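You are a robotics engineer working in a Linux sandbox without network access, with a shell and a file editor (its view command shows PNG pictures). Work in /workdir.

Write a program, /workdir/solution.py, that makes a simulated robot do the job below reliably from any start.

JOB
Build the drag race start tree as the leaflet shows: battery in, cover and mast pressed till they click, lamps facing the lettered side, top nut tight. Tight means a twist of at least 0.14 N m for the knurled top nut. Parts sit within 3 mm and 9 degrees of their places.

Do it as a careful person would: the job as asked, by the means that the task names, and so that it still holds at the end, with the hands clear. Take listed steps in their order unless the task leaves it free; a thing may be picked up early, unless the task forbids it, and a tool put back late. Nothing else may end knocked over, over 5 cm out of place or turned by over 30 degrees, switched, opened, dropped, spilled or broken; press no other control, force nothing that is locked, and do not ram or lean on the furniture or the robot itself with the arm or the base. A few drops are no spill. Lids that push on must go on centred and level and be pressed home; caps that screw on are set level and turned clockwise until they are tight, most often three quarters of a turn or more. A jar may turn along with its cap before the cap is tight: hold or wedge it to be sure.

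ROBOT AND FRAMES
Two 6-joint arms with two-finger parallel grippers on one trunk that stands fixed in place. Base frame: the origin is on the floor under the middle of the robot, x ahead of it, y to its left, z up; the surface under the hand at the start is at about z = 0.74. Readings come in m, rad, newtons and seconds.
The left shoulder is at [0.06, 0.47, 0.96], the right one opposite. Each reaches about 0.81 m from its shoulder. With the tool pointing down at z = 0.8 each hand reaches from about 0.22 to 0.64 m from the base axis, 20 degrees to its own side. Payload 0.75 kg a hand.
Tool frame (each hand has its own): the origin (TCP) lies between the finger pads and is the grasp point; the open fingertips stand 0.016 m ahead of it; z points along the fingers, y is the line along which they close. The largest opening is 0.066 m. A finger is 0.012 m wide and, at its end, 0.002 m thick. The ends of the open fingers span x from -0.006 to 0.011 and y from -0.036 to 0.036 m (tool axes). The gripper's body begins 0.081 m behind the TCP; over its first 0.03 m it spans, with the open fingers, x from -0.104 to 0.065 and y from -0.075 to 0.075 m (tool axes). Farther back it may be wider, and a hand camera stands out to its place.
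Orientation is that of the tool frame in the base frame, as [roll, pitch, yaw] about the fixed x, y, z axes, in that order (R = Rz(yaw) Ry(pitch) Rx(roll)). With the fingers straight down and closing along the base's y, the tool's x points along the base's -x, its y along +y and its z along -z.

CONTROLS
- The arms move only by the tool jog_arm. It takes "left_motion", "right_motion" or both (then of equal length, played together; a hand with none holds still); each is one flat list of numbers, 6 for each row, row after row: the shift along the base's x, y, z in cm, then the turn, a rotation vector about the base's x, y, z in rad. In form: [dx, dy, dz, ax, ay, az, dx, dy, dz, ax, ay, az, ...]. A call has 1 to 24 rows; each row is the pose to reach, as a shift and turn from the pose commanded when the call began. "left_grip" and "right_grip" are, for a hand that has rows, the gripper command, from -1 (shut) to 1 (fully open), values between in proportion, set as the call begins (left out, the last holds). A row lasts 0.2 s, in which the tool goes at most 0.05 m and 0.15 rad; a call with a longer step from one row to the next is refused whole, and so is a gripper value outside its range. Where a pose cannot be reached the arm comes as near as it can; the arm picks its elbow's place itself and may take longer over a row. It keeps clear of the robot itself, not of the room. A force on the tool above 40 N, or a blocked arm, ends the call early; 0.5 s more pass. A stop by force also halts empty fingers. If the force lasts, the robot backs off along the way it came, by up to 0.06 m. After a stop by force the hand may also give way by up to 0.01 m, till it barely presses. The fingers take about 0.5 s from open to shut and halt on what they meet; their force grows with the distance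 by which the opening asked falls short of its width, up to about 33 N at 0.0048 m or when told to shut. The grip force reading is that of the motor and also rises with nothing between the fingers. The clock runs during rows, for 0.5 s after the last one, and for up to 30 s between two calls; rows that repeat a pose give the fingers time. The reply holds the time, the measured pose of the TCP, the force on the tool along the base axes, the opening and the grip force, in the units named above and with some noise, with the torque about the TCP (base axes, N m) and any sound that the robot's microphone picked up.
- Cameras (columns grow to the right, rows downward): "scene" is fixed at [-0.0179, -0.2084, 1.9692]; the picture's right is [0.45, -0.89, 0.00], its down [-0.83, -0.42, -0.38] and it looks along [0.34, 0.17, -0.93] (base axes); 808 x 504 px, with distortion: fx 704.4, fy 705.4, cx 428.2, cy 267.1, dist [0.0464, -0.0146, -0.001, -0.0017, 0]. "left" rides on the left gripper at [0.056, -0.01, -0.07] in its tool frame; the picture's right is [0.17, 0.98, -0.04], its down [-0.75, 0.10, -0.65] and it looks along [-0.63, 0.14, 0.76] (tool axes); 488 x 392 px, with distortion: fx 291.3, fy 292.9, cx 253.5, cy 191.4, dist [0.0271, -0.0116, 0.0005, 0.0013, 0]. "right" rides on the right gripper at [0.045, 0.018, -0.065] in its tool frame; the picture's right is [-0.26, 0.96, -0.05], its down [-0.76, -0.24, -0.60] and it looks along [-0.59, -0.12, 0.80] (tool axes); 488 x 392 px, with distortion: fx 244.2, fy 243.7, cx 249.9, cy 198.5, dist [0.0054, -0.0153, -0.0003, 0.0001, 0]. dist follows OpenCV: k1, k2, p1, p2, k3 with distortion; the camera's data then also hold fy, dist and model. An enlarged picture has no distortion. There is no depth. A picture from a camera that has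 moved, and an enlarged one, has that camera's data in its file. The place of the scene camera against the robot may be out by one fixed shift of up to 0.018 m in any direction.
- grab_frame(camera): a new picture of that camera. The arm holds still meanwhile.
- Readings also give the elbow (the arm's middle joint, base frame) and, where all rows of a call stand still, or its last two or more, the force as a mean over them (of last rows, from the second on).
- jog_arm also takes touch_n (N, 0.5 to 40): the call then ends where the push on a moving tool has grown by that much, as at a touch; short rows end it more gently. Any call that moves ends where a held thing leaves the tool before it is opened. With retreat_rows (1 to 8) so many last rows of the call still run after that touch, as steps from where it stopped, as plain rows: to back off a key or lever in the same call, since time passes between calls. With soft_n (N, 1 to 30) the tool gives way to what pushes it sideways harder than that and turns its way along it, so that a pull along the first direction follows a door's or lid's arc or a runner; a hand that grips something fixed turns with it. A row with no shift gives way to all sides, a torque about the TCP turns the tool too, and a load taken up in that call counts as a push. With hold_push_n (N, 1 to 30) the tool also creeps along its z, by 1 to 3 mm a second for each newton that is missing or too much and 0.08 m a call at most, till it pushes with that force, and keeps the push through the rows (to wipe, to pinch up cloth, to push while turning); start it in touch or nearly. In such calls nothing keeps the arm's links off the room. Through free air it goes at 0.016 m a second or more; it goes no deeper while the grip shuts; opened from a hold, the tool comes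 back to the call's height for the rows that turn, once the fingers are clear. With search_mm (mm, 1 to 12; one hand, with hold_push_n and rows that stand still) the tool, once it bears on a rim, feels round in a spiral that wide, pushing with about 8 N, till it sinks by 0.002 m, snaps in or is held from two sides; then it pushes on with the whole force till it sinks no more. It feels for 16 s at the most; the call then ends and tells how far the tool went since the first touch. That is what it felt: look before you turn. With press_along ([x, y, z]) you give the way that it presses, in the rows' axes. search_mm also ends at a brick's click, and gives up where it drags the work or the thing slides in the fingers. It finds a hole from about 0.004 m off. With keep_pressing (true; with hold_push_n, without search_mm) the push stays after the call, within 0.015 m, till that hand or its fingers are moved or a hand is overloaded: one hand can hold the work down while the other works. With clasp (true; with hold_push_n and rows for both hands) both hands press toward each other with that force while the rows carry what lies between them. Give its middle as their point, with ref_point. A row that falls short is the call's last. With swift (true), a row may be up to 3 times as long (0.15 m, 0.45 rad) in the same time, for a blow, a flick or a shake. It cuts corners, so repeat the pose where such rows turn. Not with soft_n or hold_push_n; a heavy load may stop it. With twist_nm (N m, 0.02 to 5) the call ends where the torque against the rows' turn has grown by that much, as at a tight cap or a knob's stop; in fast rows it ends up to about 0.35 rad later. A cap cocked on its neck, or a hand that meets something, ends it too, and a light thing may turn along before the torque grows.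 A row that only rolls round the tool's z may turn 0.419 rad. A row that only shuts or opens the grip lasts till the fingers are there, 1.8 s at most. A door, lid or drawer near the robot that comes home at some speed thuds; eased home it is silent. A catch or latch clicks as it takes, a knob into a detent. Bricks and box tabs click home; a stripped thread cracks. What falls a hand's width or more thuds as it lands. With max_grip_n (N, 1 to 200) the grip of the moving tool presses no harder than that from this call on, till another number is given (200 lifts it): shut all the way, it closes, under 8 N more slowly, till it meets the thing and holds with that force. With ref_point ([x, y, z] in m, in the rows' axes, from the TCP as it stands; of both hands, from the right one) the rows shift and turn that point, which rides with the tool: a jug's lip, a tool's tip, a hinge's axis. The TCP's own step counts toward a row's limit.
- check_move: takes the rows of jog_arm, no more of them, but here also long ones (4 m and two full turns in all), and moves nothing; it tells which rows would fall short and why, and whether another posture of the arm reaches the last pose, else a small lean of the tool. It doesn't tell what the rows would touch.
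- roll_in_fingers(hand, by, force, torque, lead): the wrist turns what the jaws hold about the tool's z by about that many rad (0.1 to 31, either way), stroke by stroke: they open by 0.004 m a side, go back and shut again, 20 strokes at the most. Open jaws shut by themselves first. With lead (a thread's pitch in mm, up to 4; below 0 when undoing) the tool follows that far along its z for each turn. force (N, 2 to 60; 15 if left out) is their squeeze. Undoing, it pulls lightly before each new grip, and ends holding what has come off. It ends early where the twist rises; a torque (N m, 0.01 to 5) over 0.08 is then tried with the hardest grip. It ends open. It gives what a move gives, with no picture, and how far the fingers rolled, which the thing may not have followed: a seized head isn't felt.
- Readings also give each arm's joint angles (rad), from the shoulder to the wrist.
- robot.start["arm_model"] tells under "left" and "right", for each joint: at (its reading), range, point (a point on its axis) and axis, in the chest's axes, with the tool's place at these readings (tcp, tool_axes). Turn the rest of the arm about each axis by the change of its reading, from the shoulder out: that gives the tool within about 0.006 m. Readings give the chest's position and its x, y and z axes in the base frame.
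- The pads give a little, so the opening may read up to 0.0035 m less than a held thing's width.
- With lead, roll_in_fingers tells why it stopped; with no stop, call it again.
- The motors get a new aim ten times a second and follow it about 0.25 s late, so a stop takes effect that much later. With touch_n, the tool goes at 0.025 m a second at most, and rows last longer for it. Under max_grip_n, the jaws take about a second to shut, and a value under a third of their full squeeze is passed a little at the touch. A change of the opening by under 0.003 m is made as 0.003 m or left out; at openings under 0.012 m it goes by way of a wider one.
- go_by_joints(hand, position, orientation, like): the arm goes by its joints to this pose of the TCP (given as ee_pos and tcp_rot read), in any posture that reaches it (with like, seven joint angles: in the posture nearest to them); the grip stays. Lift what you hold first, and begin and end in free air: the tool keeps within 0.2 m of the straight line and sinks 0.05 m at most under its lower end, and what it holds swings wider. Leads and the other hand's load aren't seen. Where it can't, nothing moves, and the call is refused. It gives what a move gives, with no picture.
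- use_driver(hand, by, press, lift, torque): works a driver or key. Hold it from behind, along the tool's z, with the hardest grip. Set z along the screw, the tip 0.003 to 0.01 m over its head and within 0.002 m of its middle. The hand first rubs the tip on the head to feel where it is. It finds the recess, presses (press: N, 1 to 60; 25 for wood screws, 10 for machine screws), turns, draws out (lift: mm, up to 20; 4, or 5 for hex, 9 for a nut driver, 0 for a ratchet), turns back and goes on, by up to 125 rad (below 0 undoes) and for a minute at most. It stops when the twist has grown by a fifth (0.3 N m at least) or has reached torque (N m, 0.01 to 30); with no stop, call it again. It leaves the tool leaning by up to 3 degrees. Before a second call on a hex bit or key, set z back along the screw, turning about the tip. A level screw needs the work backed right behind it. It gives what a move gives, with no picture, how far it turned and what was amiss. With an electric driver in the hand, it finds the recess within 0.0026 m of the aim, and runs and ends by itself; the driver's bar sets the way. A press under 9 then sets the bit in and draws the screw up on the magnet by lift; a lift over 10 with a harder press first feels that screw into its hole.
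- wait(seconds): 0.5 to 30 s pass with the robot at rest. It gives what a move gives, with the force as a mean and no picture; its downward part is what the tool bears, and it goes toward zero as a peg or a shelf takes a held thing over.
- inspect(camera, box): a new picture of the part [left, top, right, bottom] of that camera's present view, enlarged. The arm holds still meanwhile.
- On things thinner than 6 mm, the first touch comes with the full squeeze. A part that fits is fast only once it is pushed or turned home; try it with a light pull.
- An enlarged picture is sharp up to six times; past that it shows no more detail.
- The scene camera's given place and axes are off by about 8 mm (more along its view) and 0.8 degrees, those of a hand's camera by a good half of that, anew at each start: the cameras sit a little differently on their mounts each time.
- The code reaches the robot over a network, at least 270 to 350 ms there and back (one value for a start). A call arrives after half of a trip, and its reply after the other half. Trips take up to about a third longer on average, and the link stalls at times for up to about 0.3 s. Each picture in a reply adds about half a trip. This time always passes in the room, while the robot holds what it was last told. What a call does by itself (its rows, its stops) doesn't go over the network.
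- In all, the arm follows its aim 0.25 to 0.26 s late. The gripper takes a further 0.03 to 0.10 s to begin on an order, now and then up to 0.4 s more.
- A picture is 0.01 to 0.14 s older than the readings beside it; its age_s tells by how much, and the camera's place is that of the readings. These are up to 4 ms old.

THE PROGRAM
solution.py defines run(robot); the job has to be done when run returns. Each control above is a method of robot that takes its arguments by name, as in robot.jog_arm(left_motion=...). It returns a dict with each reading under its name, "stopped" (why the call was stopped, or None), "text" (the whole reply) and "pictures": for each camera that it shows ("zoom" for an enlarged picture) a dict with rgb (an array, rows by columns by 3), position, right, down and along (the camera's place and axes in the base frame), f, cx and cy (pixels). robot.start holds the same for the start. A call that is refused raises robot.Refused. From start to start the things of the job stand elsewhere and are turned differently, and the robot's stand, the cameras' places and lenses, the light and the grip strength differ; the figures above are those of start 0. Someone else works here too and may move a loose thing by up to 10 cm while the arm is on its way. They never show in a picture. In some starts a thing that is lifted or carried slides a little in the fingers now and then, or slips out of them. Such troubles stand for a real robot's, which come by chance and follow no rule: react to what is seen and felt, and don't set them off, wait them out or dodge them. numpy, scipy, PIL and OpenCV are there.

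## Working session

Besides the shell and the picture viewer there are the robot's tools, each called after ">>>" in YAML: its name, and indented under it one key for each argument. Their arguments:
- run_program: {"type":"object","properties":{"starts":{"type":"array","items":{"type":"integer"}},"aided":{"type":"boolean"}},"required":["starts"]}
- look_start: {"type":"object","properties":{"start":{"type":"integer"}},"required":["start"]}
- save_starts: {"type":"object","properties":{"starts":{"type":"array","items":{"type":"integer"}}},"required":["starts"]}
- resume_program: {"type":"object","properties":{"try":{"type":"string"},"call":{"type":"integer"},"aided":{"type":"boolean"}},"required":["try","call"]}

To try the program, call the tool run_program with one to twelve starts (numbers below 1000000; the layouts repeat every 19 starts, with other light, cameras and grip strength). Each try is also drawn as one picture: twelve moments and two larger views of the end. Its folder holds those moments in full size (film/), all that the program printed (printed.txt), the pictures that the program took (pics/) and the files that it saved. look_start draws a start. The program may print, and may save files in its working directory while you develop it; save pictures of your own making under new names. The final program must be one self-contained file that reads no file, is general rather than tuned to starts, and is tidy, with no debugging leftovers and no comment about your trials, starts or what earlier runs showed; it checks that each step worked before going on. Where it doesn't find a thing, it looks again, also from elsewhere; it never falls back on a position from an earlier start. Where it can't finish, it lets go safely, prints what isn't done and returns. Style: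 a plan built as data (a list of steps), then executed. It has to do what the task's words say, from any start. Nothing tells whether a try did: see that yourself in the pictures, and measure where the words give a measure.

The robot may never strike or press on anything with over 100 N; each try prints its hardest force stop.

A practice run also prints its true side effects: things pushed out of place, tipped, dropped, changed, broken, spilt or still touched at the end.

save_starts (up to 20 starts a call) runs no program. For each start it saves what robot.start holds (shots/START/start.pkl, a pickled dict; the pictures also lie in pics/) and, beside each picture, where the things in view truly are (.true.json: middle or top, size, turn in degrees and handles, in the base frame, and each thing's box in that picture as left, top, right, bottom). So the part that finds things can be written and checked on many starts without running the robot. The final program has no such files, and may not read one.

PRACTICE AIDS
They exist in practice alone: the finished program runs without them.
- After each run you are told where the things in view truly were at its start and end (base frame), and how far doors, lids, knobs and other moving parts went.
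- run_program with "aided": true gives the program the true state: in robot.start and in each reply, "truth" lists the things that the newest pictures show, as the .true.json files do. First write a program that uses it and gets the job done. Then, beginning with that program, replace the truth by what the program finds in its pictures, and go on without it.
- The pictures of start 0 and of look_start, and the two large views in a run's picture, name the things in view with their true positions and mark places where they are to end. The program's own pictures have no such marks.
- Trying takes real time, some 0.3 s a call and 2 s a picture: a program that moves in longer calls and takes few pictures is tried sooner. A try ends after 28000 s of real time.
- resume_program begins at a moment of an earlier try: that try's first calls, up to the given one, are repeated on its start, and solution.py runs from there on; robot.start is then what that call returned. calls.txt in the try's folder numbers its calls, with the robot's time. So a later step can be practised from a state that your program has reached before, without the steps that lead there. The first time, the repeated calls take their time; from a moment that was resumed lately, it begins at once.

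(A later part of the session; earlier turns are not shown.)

```bash
cd /workdir && cat src/a_geom.py src/b_view.py
```

```text
from dataclasses import dataclass

import cv2
import numpy as np
from scipy.spatial import ConvexHull
from scipy.spatial.transform import Rotation

MM = 0.001
UP = np.array([0.0, 0.0, 1.0])
DOWN = np.diag([-1.0, 1.0, -1.0])


# ---------------------------------------------------------------- geometry

def turn(vector):
    return Rotation.from_rotvec(np.array(vector, float)).as_matrix()


def turn_of(matrix):
    return Rotation.from_matrix(matrix).as_rotvec()


def about_z(angle):
    return turn([0.0, 0.0, angle])


def frame(axes=None, origin=(0.0, 0.0, 0.0)):
    """A rigid pose as a 4 x 4 matrix."""
    pose = np.eye(4)
    if axes is not None:
        pose[:3, :3] = axes
    pose[:3, 3] = origin
    return pose


def shift(x=0.0, y=0.0, z=0.0):
    return frame(None, (x, y, z))


def upright(origin, yaw):
    return frame(about_z(yaw), origin)


def inverse(pose):
    return frame(pose[:3, :3].T, -pose[:3, :3].T @ pose[:3, 3])


def apply(pose, points):
    return np.asarray(points, float) @ pose[:3, :3].T + pose[:3, 3]


def yaw_of(pose):
    return float(np.arctan2(pose[1, 0] - pose[0, 1], pose[0, 0] + pose[1, 1]))


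def tilt_of(pose):
    return float(np.arccos(np.clip(pose[2, 2], -1.0, 1.0)))


def gap(pose, goal):
    """Shift and turn, along the outer axes, that lead from one pose to another."""
    return np.r_[goal[:3, 3] - pose[:3, 3], turn_of(goal[:3, :3] @ pose[:3, :3].T)]


def nudged(pose, step):
    return frame(turn(step[3:6]) @ pose[:3, :3], pose[:3, 3] + step[:3])


def wrap(angle, period=2 * np.pi):
    return (angle + period / 2) % period - period / 2


def norm(vectors):
    return np.linalg.norm(vectors, axis=-1)


def unit(vectors):
    vectors = np.asarray(vectors, float)
    return vectors / np.maximum(norm(vectors), 1e-12)[..., None]


# ---------------------------------------------------------------- pictures and the mat's grid

GRID = 10 * MM


class View:
    """An undistorted picture with its camera's pose, as given and as best known."""

    def __init__(self, picture):
        self.rgb = np.ascontiguousarray(picture["rgb"]).astype(np.uint8)
        self.size = np.array(self.rgb.shape[1::-1])
        self.f = float(picture["f"])
        self.centre = np.array([picture["cx"], picture["cy"]], float) - 0.5
        if picture.get("dist") is not None:
            ideal = np.array([[self.f, 0, self.centre[0]], [0, self.f, self.centre[1]], [0, 0, 1]])
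            lens = ideal.copy()
            lens[1, 1] = picture.get("fy", self.f)
            maps = cv2.initUndistortRectifyMap(lens, np.array(picture["dist"], float), None, ideal,
                                               self.rgb.shape[1::-1], cv2.CV_32FC1)
            self.rgb = cv2.remap(self.rgb, *maps, cv2.INTER_CUBIC, borderMode=cv2.BORDER_REPLICATE)
        axes = np.column_stack([picture[key] for key in ("right", "down", "along")])
        self.given = frame(Rotation.from_matrix(axes).as_matrix(), picture["position"])
        self.pose = self.given.copy()
        self.cache = {}

    @property
    def eye(self):
        return self.pose[:3, 3]

    def depth(self, points):
        return (np.asarray(points) - self.eye) @ self.pose[:3, 2]

    def project(self, points):
        local = (np.asarray(points) - self.eye) @ self.pose[:3, :3]
        return local[..., :2] / np.maximum(local[..., 2:], MM) * self.f + self.centre

    def shows(self, points, border=3):
        pixels = self.project(points)
        return ((pixels > border) & (pixels < self.size - 1 - border)).all(-1) & (self.depth(points) > 0.02)

    def rays(self, pixels):
        pixels = np.asarray(pixels, float)
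        return np.concatenate([(pixels - self.centre) / self.f, np.ones(pixels.shape[:-1] + (1,))], -1)

    def on_level(self, pixels, height):
        rays = self.rays(pixels) @ self.pose[:3, :3].T
        return self.eye + rays * (height - self.eye[2]) / np.minimum(rays[..., 2:], -0.05)

    def pixels_per_mm(self, point):
        return self.f * MM / max(float(self.depth(point)), 0.02)

    def colours(self, points):
        return sample(self.rgb, self.project(points)).astype(float)


def sample(image, pixels, mode=cv2.INTER_LINEAR):
    flat = np.asarray(pixels, np.float32).reshape(-1, pixels.shape[-2], 2)
    values = cv2.remap(image, flat, None, mode, borderMode=cv2.BORDER_REPLICATE)
    return values.reshape(pixels.shape[:-1] + image.shape[2:])


def grid_lines(view, height):
    """Rays to points on thin bright lines, the lines' normals, and their width as an angle."""
    above = view.eye[2] - height
    sigma = float(np.clip(0.35 * MM * view.f / above, 0.9, 2.5))
    grey = cv2.GaussianBlur(np.log(view.rgb.astype(np.float32).mean(2) + 12), (0, 0), sigma)
    gx, gy, xx, yy, xy = (cv2.Sobel(grey, -1, a, b, scale=(a + b) / 8)
                          for a, b in ((1, 0), (0, 1), (2, 0), (0, 2), (1, 1)))
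    bend = np.maximum(np.hypot((xx - yy) / 2, xy) - (xx + yy) / 2, 1e-6)
    across = 0.5 * np.arctan2(cv2.GaussianBlur(-2 * xy * bend, (0, 0), 1.3 * sigma),
                              cv2.GaussianBlur((yy - xx) * bend, (0, 0), 1.3 * sigma))
    nx, ny = np.cos(across), np.sin(across)
    off = (gx * nx + gy * ny) / bend
    span = cv2.morphologyEx(grey, cv2.MORPH_GRADIENT, np.ones((2 * int(2.5 * sigma) + 1,) * 2, np.uint8))
    on = (np.abs(off) < 0.55) & (bend * sigma ** 2 > 0.005) & (span < 0.35) & (grey > np.log(55))
    on[:4] = on[-4:] = False
    on[:, :4] = on[:, -4:] = False
    normals = np.c_[nx[on], ny[on]]
    rays = view.rays(np.argwhere(on)[:, ::-1] + normals * off[on][:, None])
    sink = rays @ view.pose[2, :3]
    keep = np.flatnonzero((sink < -0.2) & (view.f * GRID * sink ** 2 / above / norm(rays) > 3.5 * sigma))
    keep = np.sort(keep[np.argsort(bend[on][keep])[len(keep) // 3:]])
    return rays[keep], normals[keep], np.full(len(keep), sigma / view.f)


def line_misfit(axes, rays, normals):
    """Sine of the angle between each line and either direction of the grid."""
    return np.array([(unit(axes[k, :2] - rays[:, :2] * axes[k, 2]) * normals).sum(1) for k in (0, 1)])


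def on_floor(pose, rays):
    rays = rays @ pose[:3, :3].T
    return pose[:2, 3] - rays[:, :2] / rays[:, 2:] * pose[2, 3]


def grid_pose(lines, guess, tilt_known=False):
    """A camera's pose over the grid, in the cell nearest to the guess, and how firm it is; or None."""
    rays, normals, widths = (part[::max(1, len(part) // 6000)] for part in lines)
    if len(rays) < 200:
        return None
    axes = guess[:3, :3]
    for slack in (0.25, 0.2, 0.15, 0.1, 0.1, 0.07, 0.07, 0.05, 0.05, 0.05):
        both = line_misfit(axes, rays, normals)
        pick = np.abs(both).argmin(0), np.arange(len(rays))
        miss = both[pick]
        slope = np.stack([line_misfit(turn(e) @ axes, rays, normals)[pick] - miss for e in 1e-4 * np.eye(3)], 1) / 1e-4
        weight = 1 / (1 + (miss / slack) ** 2) ** 2
        damping = np.diag([1e5, 1e5, 0.3] if tilt_known else [0.3] * 3)
        axes = turn(-1.3 * np.linalg.solve(slope.T * weight @ slope + damping, slope.T @ (weight * miss))) @ axes
    keep = np.abs(miss) < 0.2
    if keep.sum() < 150:
        return None
    rays, normals, widths, family = rays[keep], normals[keep], widths[keep], 1 - pick[0][keep]
    pick = np.arange(len(rays)), family

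    # Height and phase come from the densest patch; the fit then grows outward from it.
    height = guess[2, 3]
    flat = on_floor(frame(axes, UP), rays)
    radius = max(0.035 / height, 0.07)
    seeds = flat[::max(1, len(flat) // 150)]
    heights = height + np.linspace(-1, 1, 121) * min(0.03 + 0.03 * height, 0.3 * height)
    best, most = None, 0
    for _ in range(4):
        if not len(seeds) or most > 0.6 * len(rays):
            break
        close = norm(seeds[:, None] - flat[None, ::3]) < radius
        middle = seeds[np.minimum(close @ family[::3], close @ (1 - family[::3])).argmax()]
        seeds = seeds[norm(seeds - middle) > 1.5 * radius]
        away = norm(flat - middle) / radius
        waves = np.array([np.exp(2j * np.pi / GRID * np.outer(heights, (flat - middle)[(away < 1) & (family == k), k]))
                          .sum(1) for k in (0, 1)])
        top = np.abs(waves).sum(0).argmax()
        pose = frame(axes, np.r_[-np.angle(waves[:, top]) / (2 * np.pi) * GRID - middle * heights[top], heights[top]])
        for reach, slack in ((1, 1.5), (1.3, 1.5), (1.7, 1.5), (2.2, 1), (3, 1), (4.5, 1), (7, 0.7), (30, 0.5), (30, 0.5)):
            at = on_floor(pose, rays)[pick]
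            line = np.abs(on_floor(pose, rays + np.c_[normals, 0 * widths] * widths[:, None])[pick] - at) + 1e-9
            miss = wrap(at, GRID) / line
            slope = np.stack([on_floor(nudged(pose, e), rays)[pick] - at for e in 1e-5 * np.eye(6)], 1)
            slope /= 1e-5 * line[:, None]
            weight = (away < reach) / (1 + (miss / slack) ** 2) ** 2
            firmness = slope.T * weight @ slope + np.diag([1e4] * 3 + [3e3] * 3)
            pose = nudged(pose, -np.linalg.solve(firmness, slope.T @ (weight * miss)))
        agree = [np.cos(2 * np.pi * at[family == k] / GRID).sum() for k in (0, 1)]
        if min(agree) > 60 and sum(agree) > max(most, 0.15 * len(rays)):
            pose[:2, 3] = guess[:2, 3] + wrap(pose[:2, 3] - guess[:2, 3], GRID)
            best, most = (pose, firmness), sum(agree)
    return best
```

```bash
cd /workdir && cat src/c_edges.py
```

```text
# ---------------------------------------------------------------- edge models and their fit to pictures

class Shape:
    """The edges by which a thing is recognised and the convex solids that hide them; built in mm."""

    def __init__(self, spacing=1.5):
        self.spacing = spacing
        self.rows = np.zeros((0, 11))
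        self.solids = []

    def line(self, start, end, dark=(0, 0, 0), weight=1.0, radius=0.0):
        """A straight edge; dark points to its darker side. With a radius: the outline of a cylinder."""
        start, end = np.array(start, float), np.array(end, float)
        count = max(1, int(norm(end - start) / self.spacing))
        points = start + np.outer((np.arange(count) + 0.75) / (count + 0.5), end - start)
        rest = np.r_[unit(end - start), dark, weight, radius * MM]
        self.rows = np.vstack([self.rows, np.c_[points * MM, np.tile(rest, (count, 1))]])

    def loop(self, corners, inside=0, weight=1.0):
        """A closed outline whose inside is darker (-1), brighter (1) or either (0)."""
        for start, end in zip(corners, np.roll(corners, -1, 0)):
            self.line(start, end, inside * unit((start + end) / 2 - corners.mean(0)), weight)

    def solid(self, *outlines):
        planes = ConvexHull(np.vstack(outlines) * MM).equations
        self.solids.append(np.unique(planes.round(7), axis=0))

    def prism(self, lower, upper, weights=(1.0, 1.0, 1.0)):
        """A solid between two outlines, with weights for its lower, rising and upper edges."""
        self.solid(lower, upper)
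        self.loop(lower, weight=weights[0])
        self.loop(upper, weight=weights[2])
        for start, end in zip(lower, upper):
            self.line(start, end, weight=weights[1])
        self.rows = self.rows[self.rows[:, 9] > 0]

    def placed(self, pose=np.eye(4), scale=1.0):
        other = Shape()
        axes = pose[:3, :3].T
        other.rows = np.c_[apply(pose, self.rows[:, :3] * scale), self.rows[:, 3:6] @ axes,
                           self.rows[:, 6:9] @ axes, self.rows[:, 9], self.rows[:, 10] * scale]
        for planes in self.solids:
            normals = planes[:, :3] @ axes
            other.solids.append(np.c_[normals, planes[:, 3] * scale - normals @ pose[:3, 3]])
        return other

    def __add__(self, other):
        both = Shape()
        both.rows, both.solids = np.vstack([self.rows, other.rows]), self.solids + other.solids
        return both

    def seen(self, eye, pose, blockers=()):
        """The rows, in the thing's own frame, of the edge points that can be seen from the eye."""
        rows, local = self.rows.copy(), apply(inverse(pose), eye)
        rows[:, :3] += rows[:, 10:] * unit(np.cross(rows[:, 3:6], rows[:, :3] - local))
        rows = rows[~hidden(local, rows[:, :3], self.solids, -0.1 * MM)]
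        return rows[~hidden(eye, apply(pose, rows[:, :3]), blockers, 0.4 * MM)]


def rectangle(half_x, half_y, z, x=0.0, y=0.0):
    return np.array([[x + a * half_x, y + b * half_y, z] for a, b in ((-1, -1), (1, -1), (1, 1), (-1, 1))], float)


def circle(radius, z, sides=24):
    angles = np.arange(sides) * 2 * np.pi / sides
    return np.c_[radius * np.cos(angles), radius * np.sin(angles), np.full(sides, float(z))]


def hidden(eye, points, solids, margin):
    """Which points lie behind or in one of the solids, grown by the margin."""
    behind = np.zeros(len(points), bool)
    for planes in solids:
        rate = (points - eye) @ planes[:, :3].T
        cut = (margin - planes[:, :3] @ eye - planes[:, 3]) / np.where(np.abs(rate) < 1e-12, 1e-12, rate)
        enter = np.where(rate <= -1e-12, cut, 0.0).max(1, initial=0.0)
        behind |= enter < np.where(rate > -1e-12, cut, 1.0).min(1, initial=1.0)
    return behind


def outline(view, rows, pose):
    """Pixels of edge points, their normals toward the brighter side, and whether that side is known."""
    pixels = view.project(apply(pose, rows[:, :3]))
    along = view.project(apply(pose, rows[:, :3] + 0.1 * MM * rows[:, 3:6])) - pixels
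    normals = unit(along)[:, ::-1] * (1, -1)
    dark = ((view.project(apply(pose, rows[:, :3] + 0.1 * MM * rows[:, 6:9])) - pixels) * normals).sum(1)
    return pixels, np.where(dark[:, None] > 0, -normals, normals), rows[:, 6:9].any(1)


def without_grid(view, density):
    """The picture with thin bright lines taken out, on a scale that lifts the dark tones."""
    size = int(np.clip(2 * round(0.45 * density + 0.3) + 1, 3, 9))
    if ("plain", size) not in view.cache:
        opened = cv2.morphologyEx(cv2.GaussianBlur(view.rgb, (0, 0), 0.7), cv2.MORPH_OPEN,
                                  cv2.getStructuringElement(cv2.MORPH_ELLIPSE if size > 3 else cv2.MORPH_RECT, (size, size)))
        view.cache["plain", size] = np.log(opened.astype(np.float32) + 120)
    return view.cache["plain", size]


def edge_maps(view, density, slack):
    """For 16 signed and 8 unsigned directions, how near (within about slack mm) a matching edge is."""
    factor = min(1.0, round(1.3 / (slack * density), 2))
    if ("edges", factor) not in view.cache:
        image = cv2.resize(without_grid(view, density), None, fx=factor, fy=factor, interpolation=cv2.INTER_AREA)
        gx, gy = cv2.Scharr(image, -1, 1, 0, scale=1 / 16), cv2.Scharr(image, -1, 0, 1, scale=1 / 16)
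        size = np.sqrt((gx * gx + gy * gy).mean(2))
        angle = 0.5 * np.arctan2(2 * (gx * gy).sum(2), (gx * gx - gy * gy).sum(2))
        normal = np.dstack([np.cos(angle), np.sin(angle)])
        light = image.max(2)
        angle += np.pi * (cv2.Scharr(light, -1, 1, 0) * normal[..., 0] + cv2.Scharr(light, -1, 0, 1) * normal[..., 1] < 0)
        here = np.indices(size.shape, np.float32)[::-1].transpose(1, 2, 0)
        crest = size >= 0.95 * np.maximum(sample(size, here + normal), sample(size, here - normal))
        strength = crest * np.clip(np.log(np.maximum(size, 1e-6) / 0.012) / np.log(7), 0, 1)
        maps = np.zeros((24,) + size.shape, np.uint8)
        for k in range(16):
            match = (240 * strength * np.clip(2 - np.abs(wrap(angle - k * np.pi / 8)) / 0.24, 0, 1)).astype(np.uint8)
            near = cv2.dilate(match, np.ones((3, 3), np.uint8))
            maps[k] = match // 6 + near // 2 + cv2.dilate(near, np.ones((3, 3), np.uint8)) // 3
        maps[16:] = np.maximum(maps[:8], maps[8:16])
        maps[:, [0, -1]] = maps[:, :, [0, -1]] = 0
        view.cache["edges", factor] = maps
    return view.cache["edges", factor], factor


def map_index(normals, signed):
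    step = np.round(np.arctan2(normals[:, 1], normals[:, 0]) / (np.pi / 8)).astype(int)
    return np.where(signed, step % 16, 16 + step % 8)


def thinned(rows, count):
    """So many rows, drawn evenly by their weight."""
    total = np.cumsum(rows[:, 9])
    return rows[np.searchsorted(total, (np.arange(count) + 0.5) / count * total[-1])]


def matches(view, shape, pose, offsets, slack, blockers=(), count=120):
    """How well the picture bears out the thing at the pose moved by each offset, from 0 to 1."""
    rows = shape.seen(view.eye, pose, blockers)
    rows = rows[view.shows(apply(pose, rows[:, :3]))]
    if len(rows) < 8:
        return np.zeros(len(offsets))
    rows = thinned(rows, count)
    points = apply(pose, rows[:, :3])
    density = 1.25 ** round(np.log(view.pixels_per_mm(points.mean(0))) / np.log(1.25))
    maps, factor = edge_maps(view, density, slack)
    pixels = ((view.project(points + offsets[:, None]) + 0.5) * factor).astype(int)
    pixels = np.clip(pixels, 0, np.array(maps.shape[:0:-1]) - 1)
    return maps[map_index(*outline(view, rows, pose)[1:]), pixels[..., 1], pixels[..., 0]].mean(1) / 240


def lattice(reach, step, first=(1, 0, 0), second=(0, 1, 0)):
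    ticks = np.arange(-round(reach / step), round(reach / step) + 1) * step
    return (ticks[:, None, None] * np.array(first) + ticks[None, :, None] * np.array(second)).reshape(-1, 3)


def seek(view, shape, pose, reach, swing, plane=np.eye(3), blockers=()):
    """The best match among shifts along the plane's first two axes and turns about its third."""
    middle = apply(pose, shape.rows[:, :3].mean(0))
    size = norm(np.cross(apply(pose, shape.rows[:, :3]) - middle, plane[:, 2])).max()
    for slack in (1.6, 0.7):
        offsets = lattice(reach, slack * MM, plane[:, 0], plane[:, 1])
        step = 1.5 * slack * MM / size
        found = []
        for angle in np.arange(-round(swing / step), round(swing / step) + 1) * step:
            turned = shift(*middle) @ frame(turn(plane[:, 2] * angle)) @ shift(*-middle) @ pose
            scores = matches(view, shape, turned, offsets, slack, blockers) - 0.5 * norm(offsets) - 0.02 * abs(angle)
            found.append((scores.max(), offsets[scores.argmax()], turned))
        _, offset, turned = max(found, key=lambda entry: entry[0])
        pose, middle = shift(*offset) @ turned, middle + offset
        reach, swing = min(reach, 2.1 * MM), min(swing, step)
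    return pose


def edge_offsets(view, image, pixels, normals, signed, reach):
    """How far along its normal each point's edge lies in the picture, and how distinct it is."""
    ticks = np.arange(-np.ceil(reach) - 2, np.ceil(reach) + 2.1, 0.5)
    sideways = normals[:, ::-1] * (1, -1)
    lines = pixels[:, None] + ticks[:, None] * normals[:, None]
    profile = sum(sample(image, lines + k * sideways[:, None], cv2.INTER_CUBIC) for k in (-2, -1, 0, 1, 2)) / 5
    rise = profile[:, 4:] - profile[:, :-4]
    size = np.sqrt((rise * rise).mean(2))
    size[signed[:, None] & (profile[:, 4:].max(2) < profile[:, :-4].max(2))] = 0
    inner, ticks = size[:, 1:-1], ticks[3:-3]
    peak = (inner >= size[:, :-2]) & (inner > size[:, 2:])
    merit = peak * np.sqrt(np.clip(inner - 0.006, 0, 0.12)) / (1 + (1.6 * ticks / reach) ** 2)
    each, best = np.arange(len(size)), merit.argmax(1)
    before, top, after = (size[each, best + k] for k in range(3))
    fine = 0.25 * (after - before) / np.maximum(2 * top - before - after, 1e-9)
    return ticks[best] + np.clip(fine, -0.3, 0.3), (merit[each, best] > 0) * np.clip((top - 0.008) / 0.03, 0, 1)


@dataclass
class Fit:
    pose: np.ndarray
    scale: float
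    share: float
    count: float


def fit(sights, shape, pose, loose, axes=np.eye(3), prior=None, reaches=(1.5, 1.0, 0.6, 0.4, 0.3)):
    """Refine a pose on (view, blockers) pairs. Loose: the prior's spread along and about the axes, and in scale."""
    prior = pose if prior is None else prior
    middle = shape.rows[:, :3].mean(0)
    basis = np.kron(np.eye(2), axes)
    scale, share, count = 1.0, 0.0, 0.0
    for reach in reaches:
        firmness = np.diag(1 / np.square(loose))
        pull = firmness @ np.r_[gap(pose @ shift(*middle), prior @ shift(*middle)) @ basis, 1 - scale]
        hits = count = 0.0
        for view, blockers in sights:
            rows = shape.placed(scale=scale).seen(view.eye, pose, blockers)
            rows = rows[view.shows(apply(pose, rows[:, :3]), 5)]
            if len(rows) < 4:
                continue
            points = apply(pose, rows[:, :3])
            density = view.pixels_per_mm(points.mean(0))
            pixels, normals, signed = outline(view, rows, pose)
            span = max(reach * density, 1.5)
            miss, distinct = edge_offsets(view, without_grid(view, density), pixels, normals, signed, span)
            arms = points - apply(pose, middle)
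            moves = [a + 0 * arms for a in axes.T] + [np.cross(a, arms) for a in axes.T] + [points - pose[:3, 3]]
            slope = np.stack([((view.project(points + 1e-5 * m) - pixels) * normals).sum(1) for m in moves], 1) / 1e-5
            weight = rows[:, 9] * distinct / (1 + (miss / (0.5 * span)) ** 2) ** 2
            firmness += slope.T * weight @ slope
            pull += slope.T @ (weight * miss)
            hits += (rows[:, 9] * distinct * (np.abs(miss) < max(0.3 * density, 1.0))).sum()
            count += rows[:, 9].sum()
        step = np.linalg.solve(firmness, pull)
        pose = nudged(pose @ shift(*middle), basis @ step[:6]) @ shift(*-middle)
        scale, share = scale * (1 + step[6]), hits / max(count, 1.0)
    return Fit(pose, scale, share, count)


FIXED = 1e-6
ON_TABLE = (0.01, 0.01, FIXED, FIXED, FIXED, 0.2, FIXED)
```

```bash
cd /workdir && cat dev/common.py dev/ld.py dev/xlib.py dev/pshapes.py dev/t8.py dev/t_chain.py
```

```text
import sys; sys.path.insert(0,'/workdir/dev')
from ld import *
from mont import mont
import time
for _f in sorted(glob.glob('/workdir/src/[a-y]_*.py')): exec(compile(open(_f).read(),_f,'exec'))
def truth(log):
    T={}
    for n,kw,r in log[:25]:
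        for t in r.get('truth',[]):
            if 'size' in t: T.setdefault((t['name'],round(t['centre'][0],2),round(t['centre'][1],2)),t)
    return list(T.values())
def toolpose(r,h): return frame(Rotation.from_euler('xyz',r[h+'_tcp_rot']).as_matrix(),r[h+'_ee_pos'])
import pickle, glob, json, os, cv2, numpy as np
np.set_printoptions(precision=4,suppress=True,linewidth=170)
def pic(f):
    p=json.load(open(f[:-4]+'.json')); p['rgb']=cv2.imread(f)[:,:,::-1].copy(); p['file']=f; return p
def load(run):
    log=pickle.load(open(run+'/log.pkl','rb'))
    files=sorted([f for f in glob.glob(run+'/pics/*.png') if not os.path.basename(f).startswith('000_')],key=lambda f:int(os.path.basename(f).split('_')[0]))
    k=0; last=log[0][2]; out=[]
    for i,(n,kw,r) in enumerate(log):
        if 'left_ee_pos' in r: last=r
        if i and r.get('pictures'):
            if k<len(files): out.append((i,kw,files[k],last))
            k+=1
    return log,out
import numpy as np, cv2, pickle, os, time
from scipy.spatial.transform import Rotation as Rot
def rv(v): return Rot.from_rotvec(v).as_matrix()
def logR(R): return Rot.from_matrix(R).as_rotvec()
def Rz(a): return rv([0,0,a])
def Ry(a): return rv([0,a,0])
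def Rx(a): return rv([a,0,0])
DOWN=np.diag([-1.,1,-1])
class Rec:
    def __init__(s,robot):
        s.robot=robot; s.log=[]; s.last=robot.start; s.start=robot.start; s.Refused=robot.Refused
        s.add('start',{},robot.start)
    def add(s,name,kw,r):
        q={k:v for k,v in r.items() if k!='pictures'}
        q['pictures']={c:{k:v for k,v in p.items() if k!='rgb'} for c,p in r.get('pictures',{}).items()}
        s.log.append((name,kw,q))
        if 'left_ee_pos' in r: s.last=r
    def __getattr__(s,name):
        def f(**kw):
            r=getattr(s.robot,name)(**kw); s.add(name,kw,r); return r
        return f
    def save(s): pickle.dump(s.log,open('log.pkl','wb'))
    def pose(s,h): return np.array(s.last[h+'_ee_pos']),Rot.from_euler('xyz',s.last[h+'_tcp_rot']).as_matrix()
    def rel(s,h,d,w=(0,0,0),step=0.03,hold=0,**kw):
        d=np.array(d,float); w=np.array(w,float)
        n=int(max(1,np.ceil(np.linalg.norm(d)/step),np.ceil(np.linalg.norm(w)/0.14)))
        if n+hold>24:
            s.rel(h,d/2,w/2,step,0,**kw); return s.rel(h,d/2,w/2,step,hold,**kw)
        rows=[float(x) for i in list(range(1,n+1))+[n]*hold for x in list(d*100*i/n)+list(w*i/n)]
        if 'grip' in kw: kw[h+'_grip']=kw.pop('grip')
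        return s.jog_arm(**{h+'_motion':rows},**kw)
    def go(s,h,p,R=None,**kw):
        p0,R0=s.pose(h)
        return s.rel(h,np.array(p)-p0,logR(R@R0.T) if R is not None else (0,0,0),**kw)
    def cam_in_tool(s,h):
        p=s.start['pictures'][h]; R=Rot.from_euler('xyz',s.start[h+'_tcp_rot']).as_matrix()
        return R.T@(p['position']-np.array(s.start[h+'_ee_pos'])), R.T@np.column_stack([p['right'],p['down'],p['along']])
    def zoom(s,h,X,size):
        pic=s.start['pictures'][h]
        if h=='scene': t,R=pic['position'],np.column_stack([pic['right'],pic['down'],pic['along']])
        else:
            p,Rt=s.pose(h); c,Rc=s.cam_in_tool(h); t=p+Rt@c; R=Rt@Rc
        d=R.T@(np.array(X)-t); u=pic['cx']+pic['f']*d[0]/d[2]; v=pic['cy']+pic['f']*d[1]/d[2]; k=size/2*pic['f']/d[2]
        H,W=pic['rgb'].shape[:2]
        b=[int(np.clip(u-k,0,W-20)),int(np.clip(v-k,0,H-20)),int(np.clip(u+k,20,W)),int(np.clip(v+k,20,H))]
        return s.inspect(camera=h,box=b)
    def full(s,h):
        H,W=s.start['pictures'][h]['rgb'].shape[:2]
        return s.inspect(camera=h,box=[0,0,W,H])
def base_shape(L=70.,W=40.,H=14.,ch=2.5,sx=-29.,sw=14.,sh=38.,hole=6.3,bx=43.,bw=16.5,bl=27.5,iw=14.,il=25.,bh=18.):
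    s=Shape(2.0)
    s.prism(rectangle(L,W,ch),rectangle(L,W,H-ch),(0.2,0,0.4))
    s.prism(rectangle(L,W,H-ch),rectangle(L-ch,W-ch,H),(0,0,0.3))
    s.prism(rectangle(sw,sw,H,sx),rectangle(sw,sw,sh,sx),(0.3,0.5,0.7))
    s.loop(rectangle(hole,hole,sh,sx),-1,2)
    s.loop(rectangle(bw,bl,bh,bx)); s.loop(rectangle(iw,il,bh,bx))
    s.loop(rectangle(bw,bl,H,bx),-1); s.loop(rectangle(iw,il,H,bx),1)
    for k in (-1,1):
        s.solid(*(rectangle((bw-iw)/2,bl,z,bx+k*(bw+iw)/2) for z in (H-1,bh)))
        s.solid(*(rectangle(bw,(bl-il)/2,z,bx,k*(bl+il)/2) for z in (H-1,bh)))
    return s
def pod_shape(L=29.,W=11.,H=21.,qx=18.6,qa=9.15,qb=9.6,qh=21.,hole=6.35,lx=18.3,lr=8.75,lz=10.5,ly=1.7):
    s=Shape()
    s.prism(rectangle(L,W,0),rectangle(L,W,H),(0.3,0.5,0.6))
    s.loop(rectangle(hole,hole,H),-1,0.6)
    for k in (-1,1):
        s.loop(rectangle(qa,qb,qh,k*qx),1,1.5)
        ring=lambda r,y: circle(r,-W-y,16)[:,[0,2,1]]+(k*lx,0,lz)
        s.loop(ring(lr,ly),0,0.5)
        s.solid(ring(lr,-1),ring(lr,ly)); s.solid(ring(7.5,ly),ring(5.3,5.3),ring(1.5,7))
    return s
def cover_shape(W=19.7,L=30.7,H=23.,vw=12.15,vl=0.7,p=4.,vh=23.):
    s=Shape()
    s.prism(rectangle(W,L,0),rectangle(W,L,H),(0.6,1,1))
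    for k in range(-3,4): s.loop(rectangle(vw,vl,vh,0,k*p),-1,0.6)
    return s
def battery_shape(W=13.25,back=24.25,front=-21.25,H=17.5,ch=1.5,band=-11.):
    s=Shape()
    y,l=(back+front)/2,(back-front)/2
    s.prism(rectangle(W,l,ch,0,y),rectangle(W,l,H-ch,0,y),(0.5,0,0.7))
    s.prism(rectangle(W,l,H-ch,0,y),rectangle(W-ch,l-ch,H,0,y),(0,0,0.7))
    s.line((-W+ch,band,H),(W-ch,band,H),(0,1,0),2)
    for k in (-1,1): s.line((k*W,band,ch),(k*W,band,H-ch),(0,1,0))
    return s
def nut_shape(r=13.,H=18.,rk=13.4):
    s=Shape()
    s.prism(circle(r,0),circle(r,H),(0.6,0,1))
    for k in (-1,1): s.line((0,0,3),(0,0,15),radius=k*rk,weight=0.4)
    return s
def mast_shape(w=6.,H=148.,tw=4.,th=151.,r=2.8,top=163.5,bw=22.,bh=30.,rt=2.3):
    s=Shape(2)
    s.prism(rectangle(w,w,5),rectangle(w,w,H),(0,1,1))
    s.prism(rectangle(w,w,H),rectangle(tw,tw,th),(0,1,1))
    s.solid(circle(rt,th),circle(rt,top)); s.loop(circle(rt,top,12))
    for k in (-1,1): s.line((0,0,th),(0,0,top),radius=k*r)
    s.prism(rectangle(bw,bw,0),rectangle(bw,bw,bh))
    return s
exec(open('dev/common.py').read()); exec(open('dev/pshapes.py').read())
import inspect
log,ps=load('runs/006_start1'); T=truth(log)
P=pickle.load(open('tmp/scene1.pkl','rb')); mat=upright([0.4,-0.15,0.749],np.radians(-99.6))
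SV=[View(pic(p[2])) for p in ps if p[1]['camera']=='scene' and 'box' in p[1]]+[View(pic(f)) for f in sorted(glob.glob('runs/003_start1/pics/*zoom.png'))[:11]]
for v in SV: v.pose=P
F=dict(base=base_shape,pod=pod_shape,cover=cover_shape,battery=battery_shape,nut=nut_shape,mast=mast_shape)
objs=[]
for t in T:
    k=t['name'].split()[-1]
    if k not in F: continue
    O=upright(np.r_[t['centre'][:2],0.749]+[0.004,-0.015,0],np.radians(t['yaw'])); sh=F[k]()
    v=max(SV[:-11],key=lambda v:v.shows(apply(O,sh.rows[:,:3]),20).mean())
    O=seek(v,sh,O,0.008,0.05); f=fit([(v,()) for v in SV],sh,O,ON_TABLE); objs.append([k,f.pose]); print(k,f.share)
world=sum((F[k]().placed(O) for k,O in objs),Shape())
HV=[]
for run,sl in (('004',slice(0,39)),('005',slice(22,40))):
    for p in load(f'runs/{run}_start1')[1][sl]:
        if 'box' not in p[1]: continue
        v=View(pic(p[2]))
        if p[1]['box']==[0,0,488,392]:
            g=grid_pose(grid_lines(v,0.749),inverse(mat)@v.given); last=None
            if g is None: continue
            v.pose=mat@g[0]; off=lattice(0.04,GRID,mat[:3,0],mat[:3,1]); sc=matches(v,world,np.eye(4),off,1.2,count=300)
            v.pose[:3,3]-=off[sc.argmax()]; print(p[2][-12:],np.sort(sc)[-2:],gap(v.given,v.pose)[:3])
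            last=v.pose
        if last is None: continue
        v.pose=last; v.file=p[2]; HV.append(v)
out=[]
for k,fn in F.items():
    par={n:p.default+1e-2 for n,p in inspect.signature(fn).parameters.items()}; names=list(par)
    ob=[o for o in objs if o[0]==k]
    for reach in (2.5,2,1.5,1.5,1,1,.7,.5,.4,.3):
        sh=fn(**par); D=[]
        for n in names:
            D.append((fn(**{**par,n:par[n]+1e-5}).rows-sh.rows)/1e-5)
        H=np.eye(len(names)+3*len(ob))*0.5; b=np.zeros(len(H))
        sh2=sh.placed(); sh2.rows[:,9]=np.arange(len(sh.rows))
        for j,o in enumerate(ob):
            for v in SV+HV:
                rows=sh2.seen(v.eye,o[1]); rows=rows[v.shows(apply(o[1],rows[:,:3]),5)]
                if len(rows)<5: continue
                idx=rows[:,9].astype(int); pts=apply(o[1],rows[:,:3]); den=v.pixels_per_mm(pts.mean(0))
                if den<2: continue
                px,nn,sg=outline(v,rows,o[1]); span=max(1.5,reach*den); miss,dis=edge_offsets(v,without_grid(v,den),px,nn,sg,span)
                side=unit(np.cross(rows[:,3:6],rows[:,:3]-apply(inverse(o[1]),v.eye)))
                J=np.zeros((len(rows),len(H)))
                dd=lambda m:((v.project(pts+1e-3*m)-px)*nn).sum(1)/1e-3
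                for i,d in enumerate(D): J[:,i]=dd((d[idx,:3]+d[idx,10:]*side)@o[1][:3,:3].T)
                c=len(names)+3*j
                J[:,c]=dd(np.array([MM,0,0])); J[:,c+1]=dd(np.array([0,MM,0])); J[:,c+2]=dd(np.cross(UP,pts-o[1][:3,3])*0.02)
                w=dis/(1+(miss/(0.5*span))**2)**2
                H+=J.T*w@J; b+=J.T@(w*miss)
        st=np.linalg.solve(H,b)
        for n,d in zip(names,st): par[n]+=d
        for j,o in enumerate(ob):
            d=st[len(names)+3*j:]; o[1]=nudged(o[1],np.array([d[0]*MM,d[1]*MM,0,0,0,d[2]*0.02]))
    print(k,{n:round(float(x),2) for n,x in par.items()})
    out+=[fn(**par).placed(o[1]) for o in ob]
world=sum(out,Shape()); ims=[]
for v in HV:
    if any(x in v.file for x in ('005_start1/pics/064','005_start1/pics/076','005_start1/pics/082','005_start1/pics/088','005_start1/pics/106','005_start1/pics/081')):
        im=v.rgb[:,:,::-1].copy()
        for p in v.project(world.seen(v.eye,np.eye(4))[:,:3]): cv2.circle(im,tuple(np.round(p*16).astype(int).clip(-1e5,1e5).astype(int).tolist()),12,(255,0,255),-1,cv2.LINE_AA,4)
        ims.append(im)
mont(ims,'tmp/a.png',3)
class Chain:
    """Closed-form kinematics of one arm: a waist, two links and a three-axis wrist."""

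    def __init__(self, model, chest):
        points, tcp = apply(chest, model["point"]), apply(chest, model["tcp"])
        self.shoulder = points[1]
        self.upper, self.fore = norm(points[3] - points[1]), norm(points[5] - points[3])
        self.hand = norm(tcp - points[5])
        moving = [0, 1, 3, 4, 5, 6]
        self.limits = np.array(model["range"])[moving]
        axes = chest[:3, :3] @ np.array(model["tool_axes"]).T
        zero = self.joints(frame(axes, tcp)) - np.array(model["at"])[moving]
        self.limits[1:3] += zero[1:3, None]

    @staticmethod
    def _link(waist, pitch):
        return Rotation.from_euler("ZY", np.stack([waist, pitch], -1)).as_matrix()

    def links(self, q):
        """Elbow, wrist and tool pose for one set of joint angles or for a row of sets."""
        fore = self._link(q[..., 0], q[..., 1] + q[..., 2])
        elbow = self.shoulder + self.upper * self._link(q[..., 0], q[..., 1])[..., 2]
        wrist = elbow + self.fore * fore[..., 2]
        tool = np.zeros(q.shape[:-1] + (4, 4)) + np.eye(4)
        tool[..., :3, :3] = fore @ Rotation.from_euler("ZYZ", q[..., 3:]).as_matrix()
        tool[..., :3, 3] = wrist + self.hand * tool[..., :3, 2]
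        return elbow, wrist, tool

    def tool(self, q):
        return self.links(q)[2]

    def joints(self, tool):
        """Joint angles for tool poses; out of reach, the elbow comes out straight."""
        to = tool[..., :3, 3] - self.hand * tool[..., :3, 2] - self.shoulder
        bend = (norm(to) ** 2 - self.upper ** 2 - self.fore ** 2) / (2 * self.upper * self.fore)
        elbow = np.arccos(np.clip(bend, -1, 1))
        waist = np.arctan2(to[..., 1], to[..., 0])
        shoulder = np.arctan2(norm(to[..., :2]), to[..., 2]) - np.arctan2(
            self.fore * np.sin(elbow), self.upper + self.fore * np.cos(elbow))
        rest = np.swapaxes(self._link(waist, shoulder + elbow), -1, -2) @ tool[..., :3, :3]
        return np.stack([waist, shoulder, elbow, np.arctan2(rest[..., 1, 2], rest[..., 0, 2]),
                         np.arccos(np.clip(rest[..., 2, 2], -1, 1)),
                         np.arctan2(rest[..., 2, 1], -rest[..., 2, 0])], -1)

    def jacobian(self, q):
        here = self.tool(q)
        return np.array([gap(here, moved) for moved in self.tool(q + 1e-5 * np.eye(6))]).T / 1e-5
```

```bash
cd /workdir && sed -i 's/par={n:p.default+1e-2 for/par={n:p.default+np.random.rand()*3e-2 for/' dev/t8.py && time python3 dev/t8.py 2>&1 | tail -12
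```

```text
069_zoom.png [0.3171 0.8199] [ 0.0079 -0.0146  0.0072]
075_zoom.png [0.3407 0.5339] [ 0.0071 -0.0115  0.0061]
081_zoom.png [0.2953 0.5221] [ 0.0061 -0.0108  0.0061]
087_zoom.png [0.1918 0.5386] [ 0.0021 -0.0098  0.0064]
093_zoom.png [0.2491 0.5041] [ 0.0028 -0.0103  0.0062]
105_zoom.png [0.2151 0.5831] [ 0.0033 -0.0103  0.0069]
base {'L': 68.49, 'W': 40.24, 'H': 15.6, 'ch': 1.99, 'sx': -26.49, 'sw': 14.12, 'sh': 37.41, 'hole': 6.2, 'bx': 44.54, 'bw': 16.38, 'bl': 27.57, 'iw': 13.74, 'il': 24.63, 'bh': 19.18}
pod {'L': 29.08, 'W': 11.04, 'H': 20.88, 'qx': 18.54, 'qa': 9.16, 'qb': 9.65, 'qh': 20.99, 'hole': 6.3, 'lx': 18.49, 'lr': 9.0, 'lz': 10.44, 'ly': 2.05}
cover {'W': 19.69, 'L': 30.66, 'H': 22.9, 'vw': 12.13, 'vl': 0.7, 'p': 4.0, 'vh': 23.19}
battery {'W': 13.28, 'back': 24.08, 'front': -21.77, 'H': 17.4, 'ch': 1.75, 'band': -10.63}
nut {'r': 13.55, 'H': 15.81, 'rk': 14.17}
mast {'w': 5.99, 'H': 148.38, 'tw': 3.15, 'th': 150.89, 'r': 2.92, 'top': 163.58, 'bw': 22.03, 'bh': 27.91, 'rt': 0.89}
real	0m14.314s
user	0m17.022s
sys	0m0.345s
```

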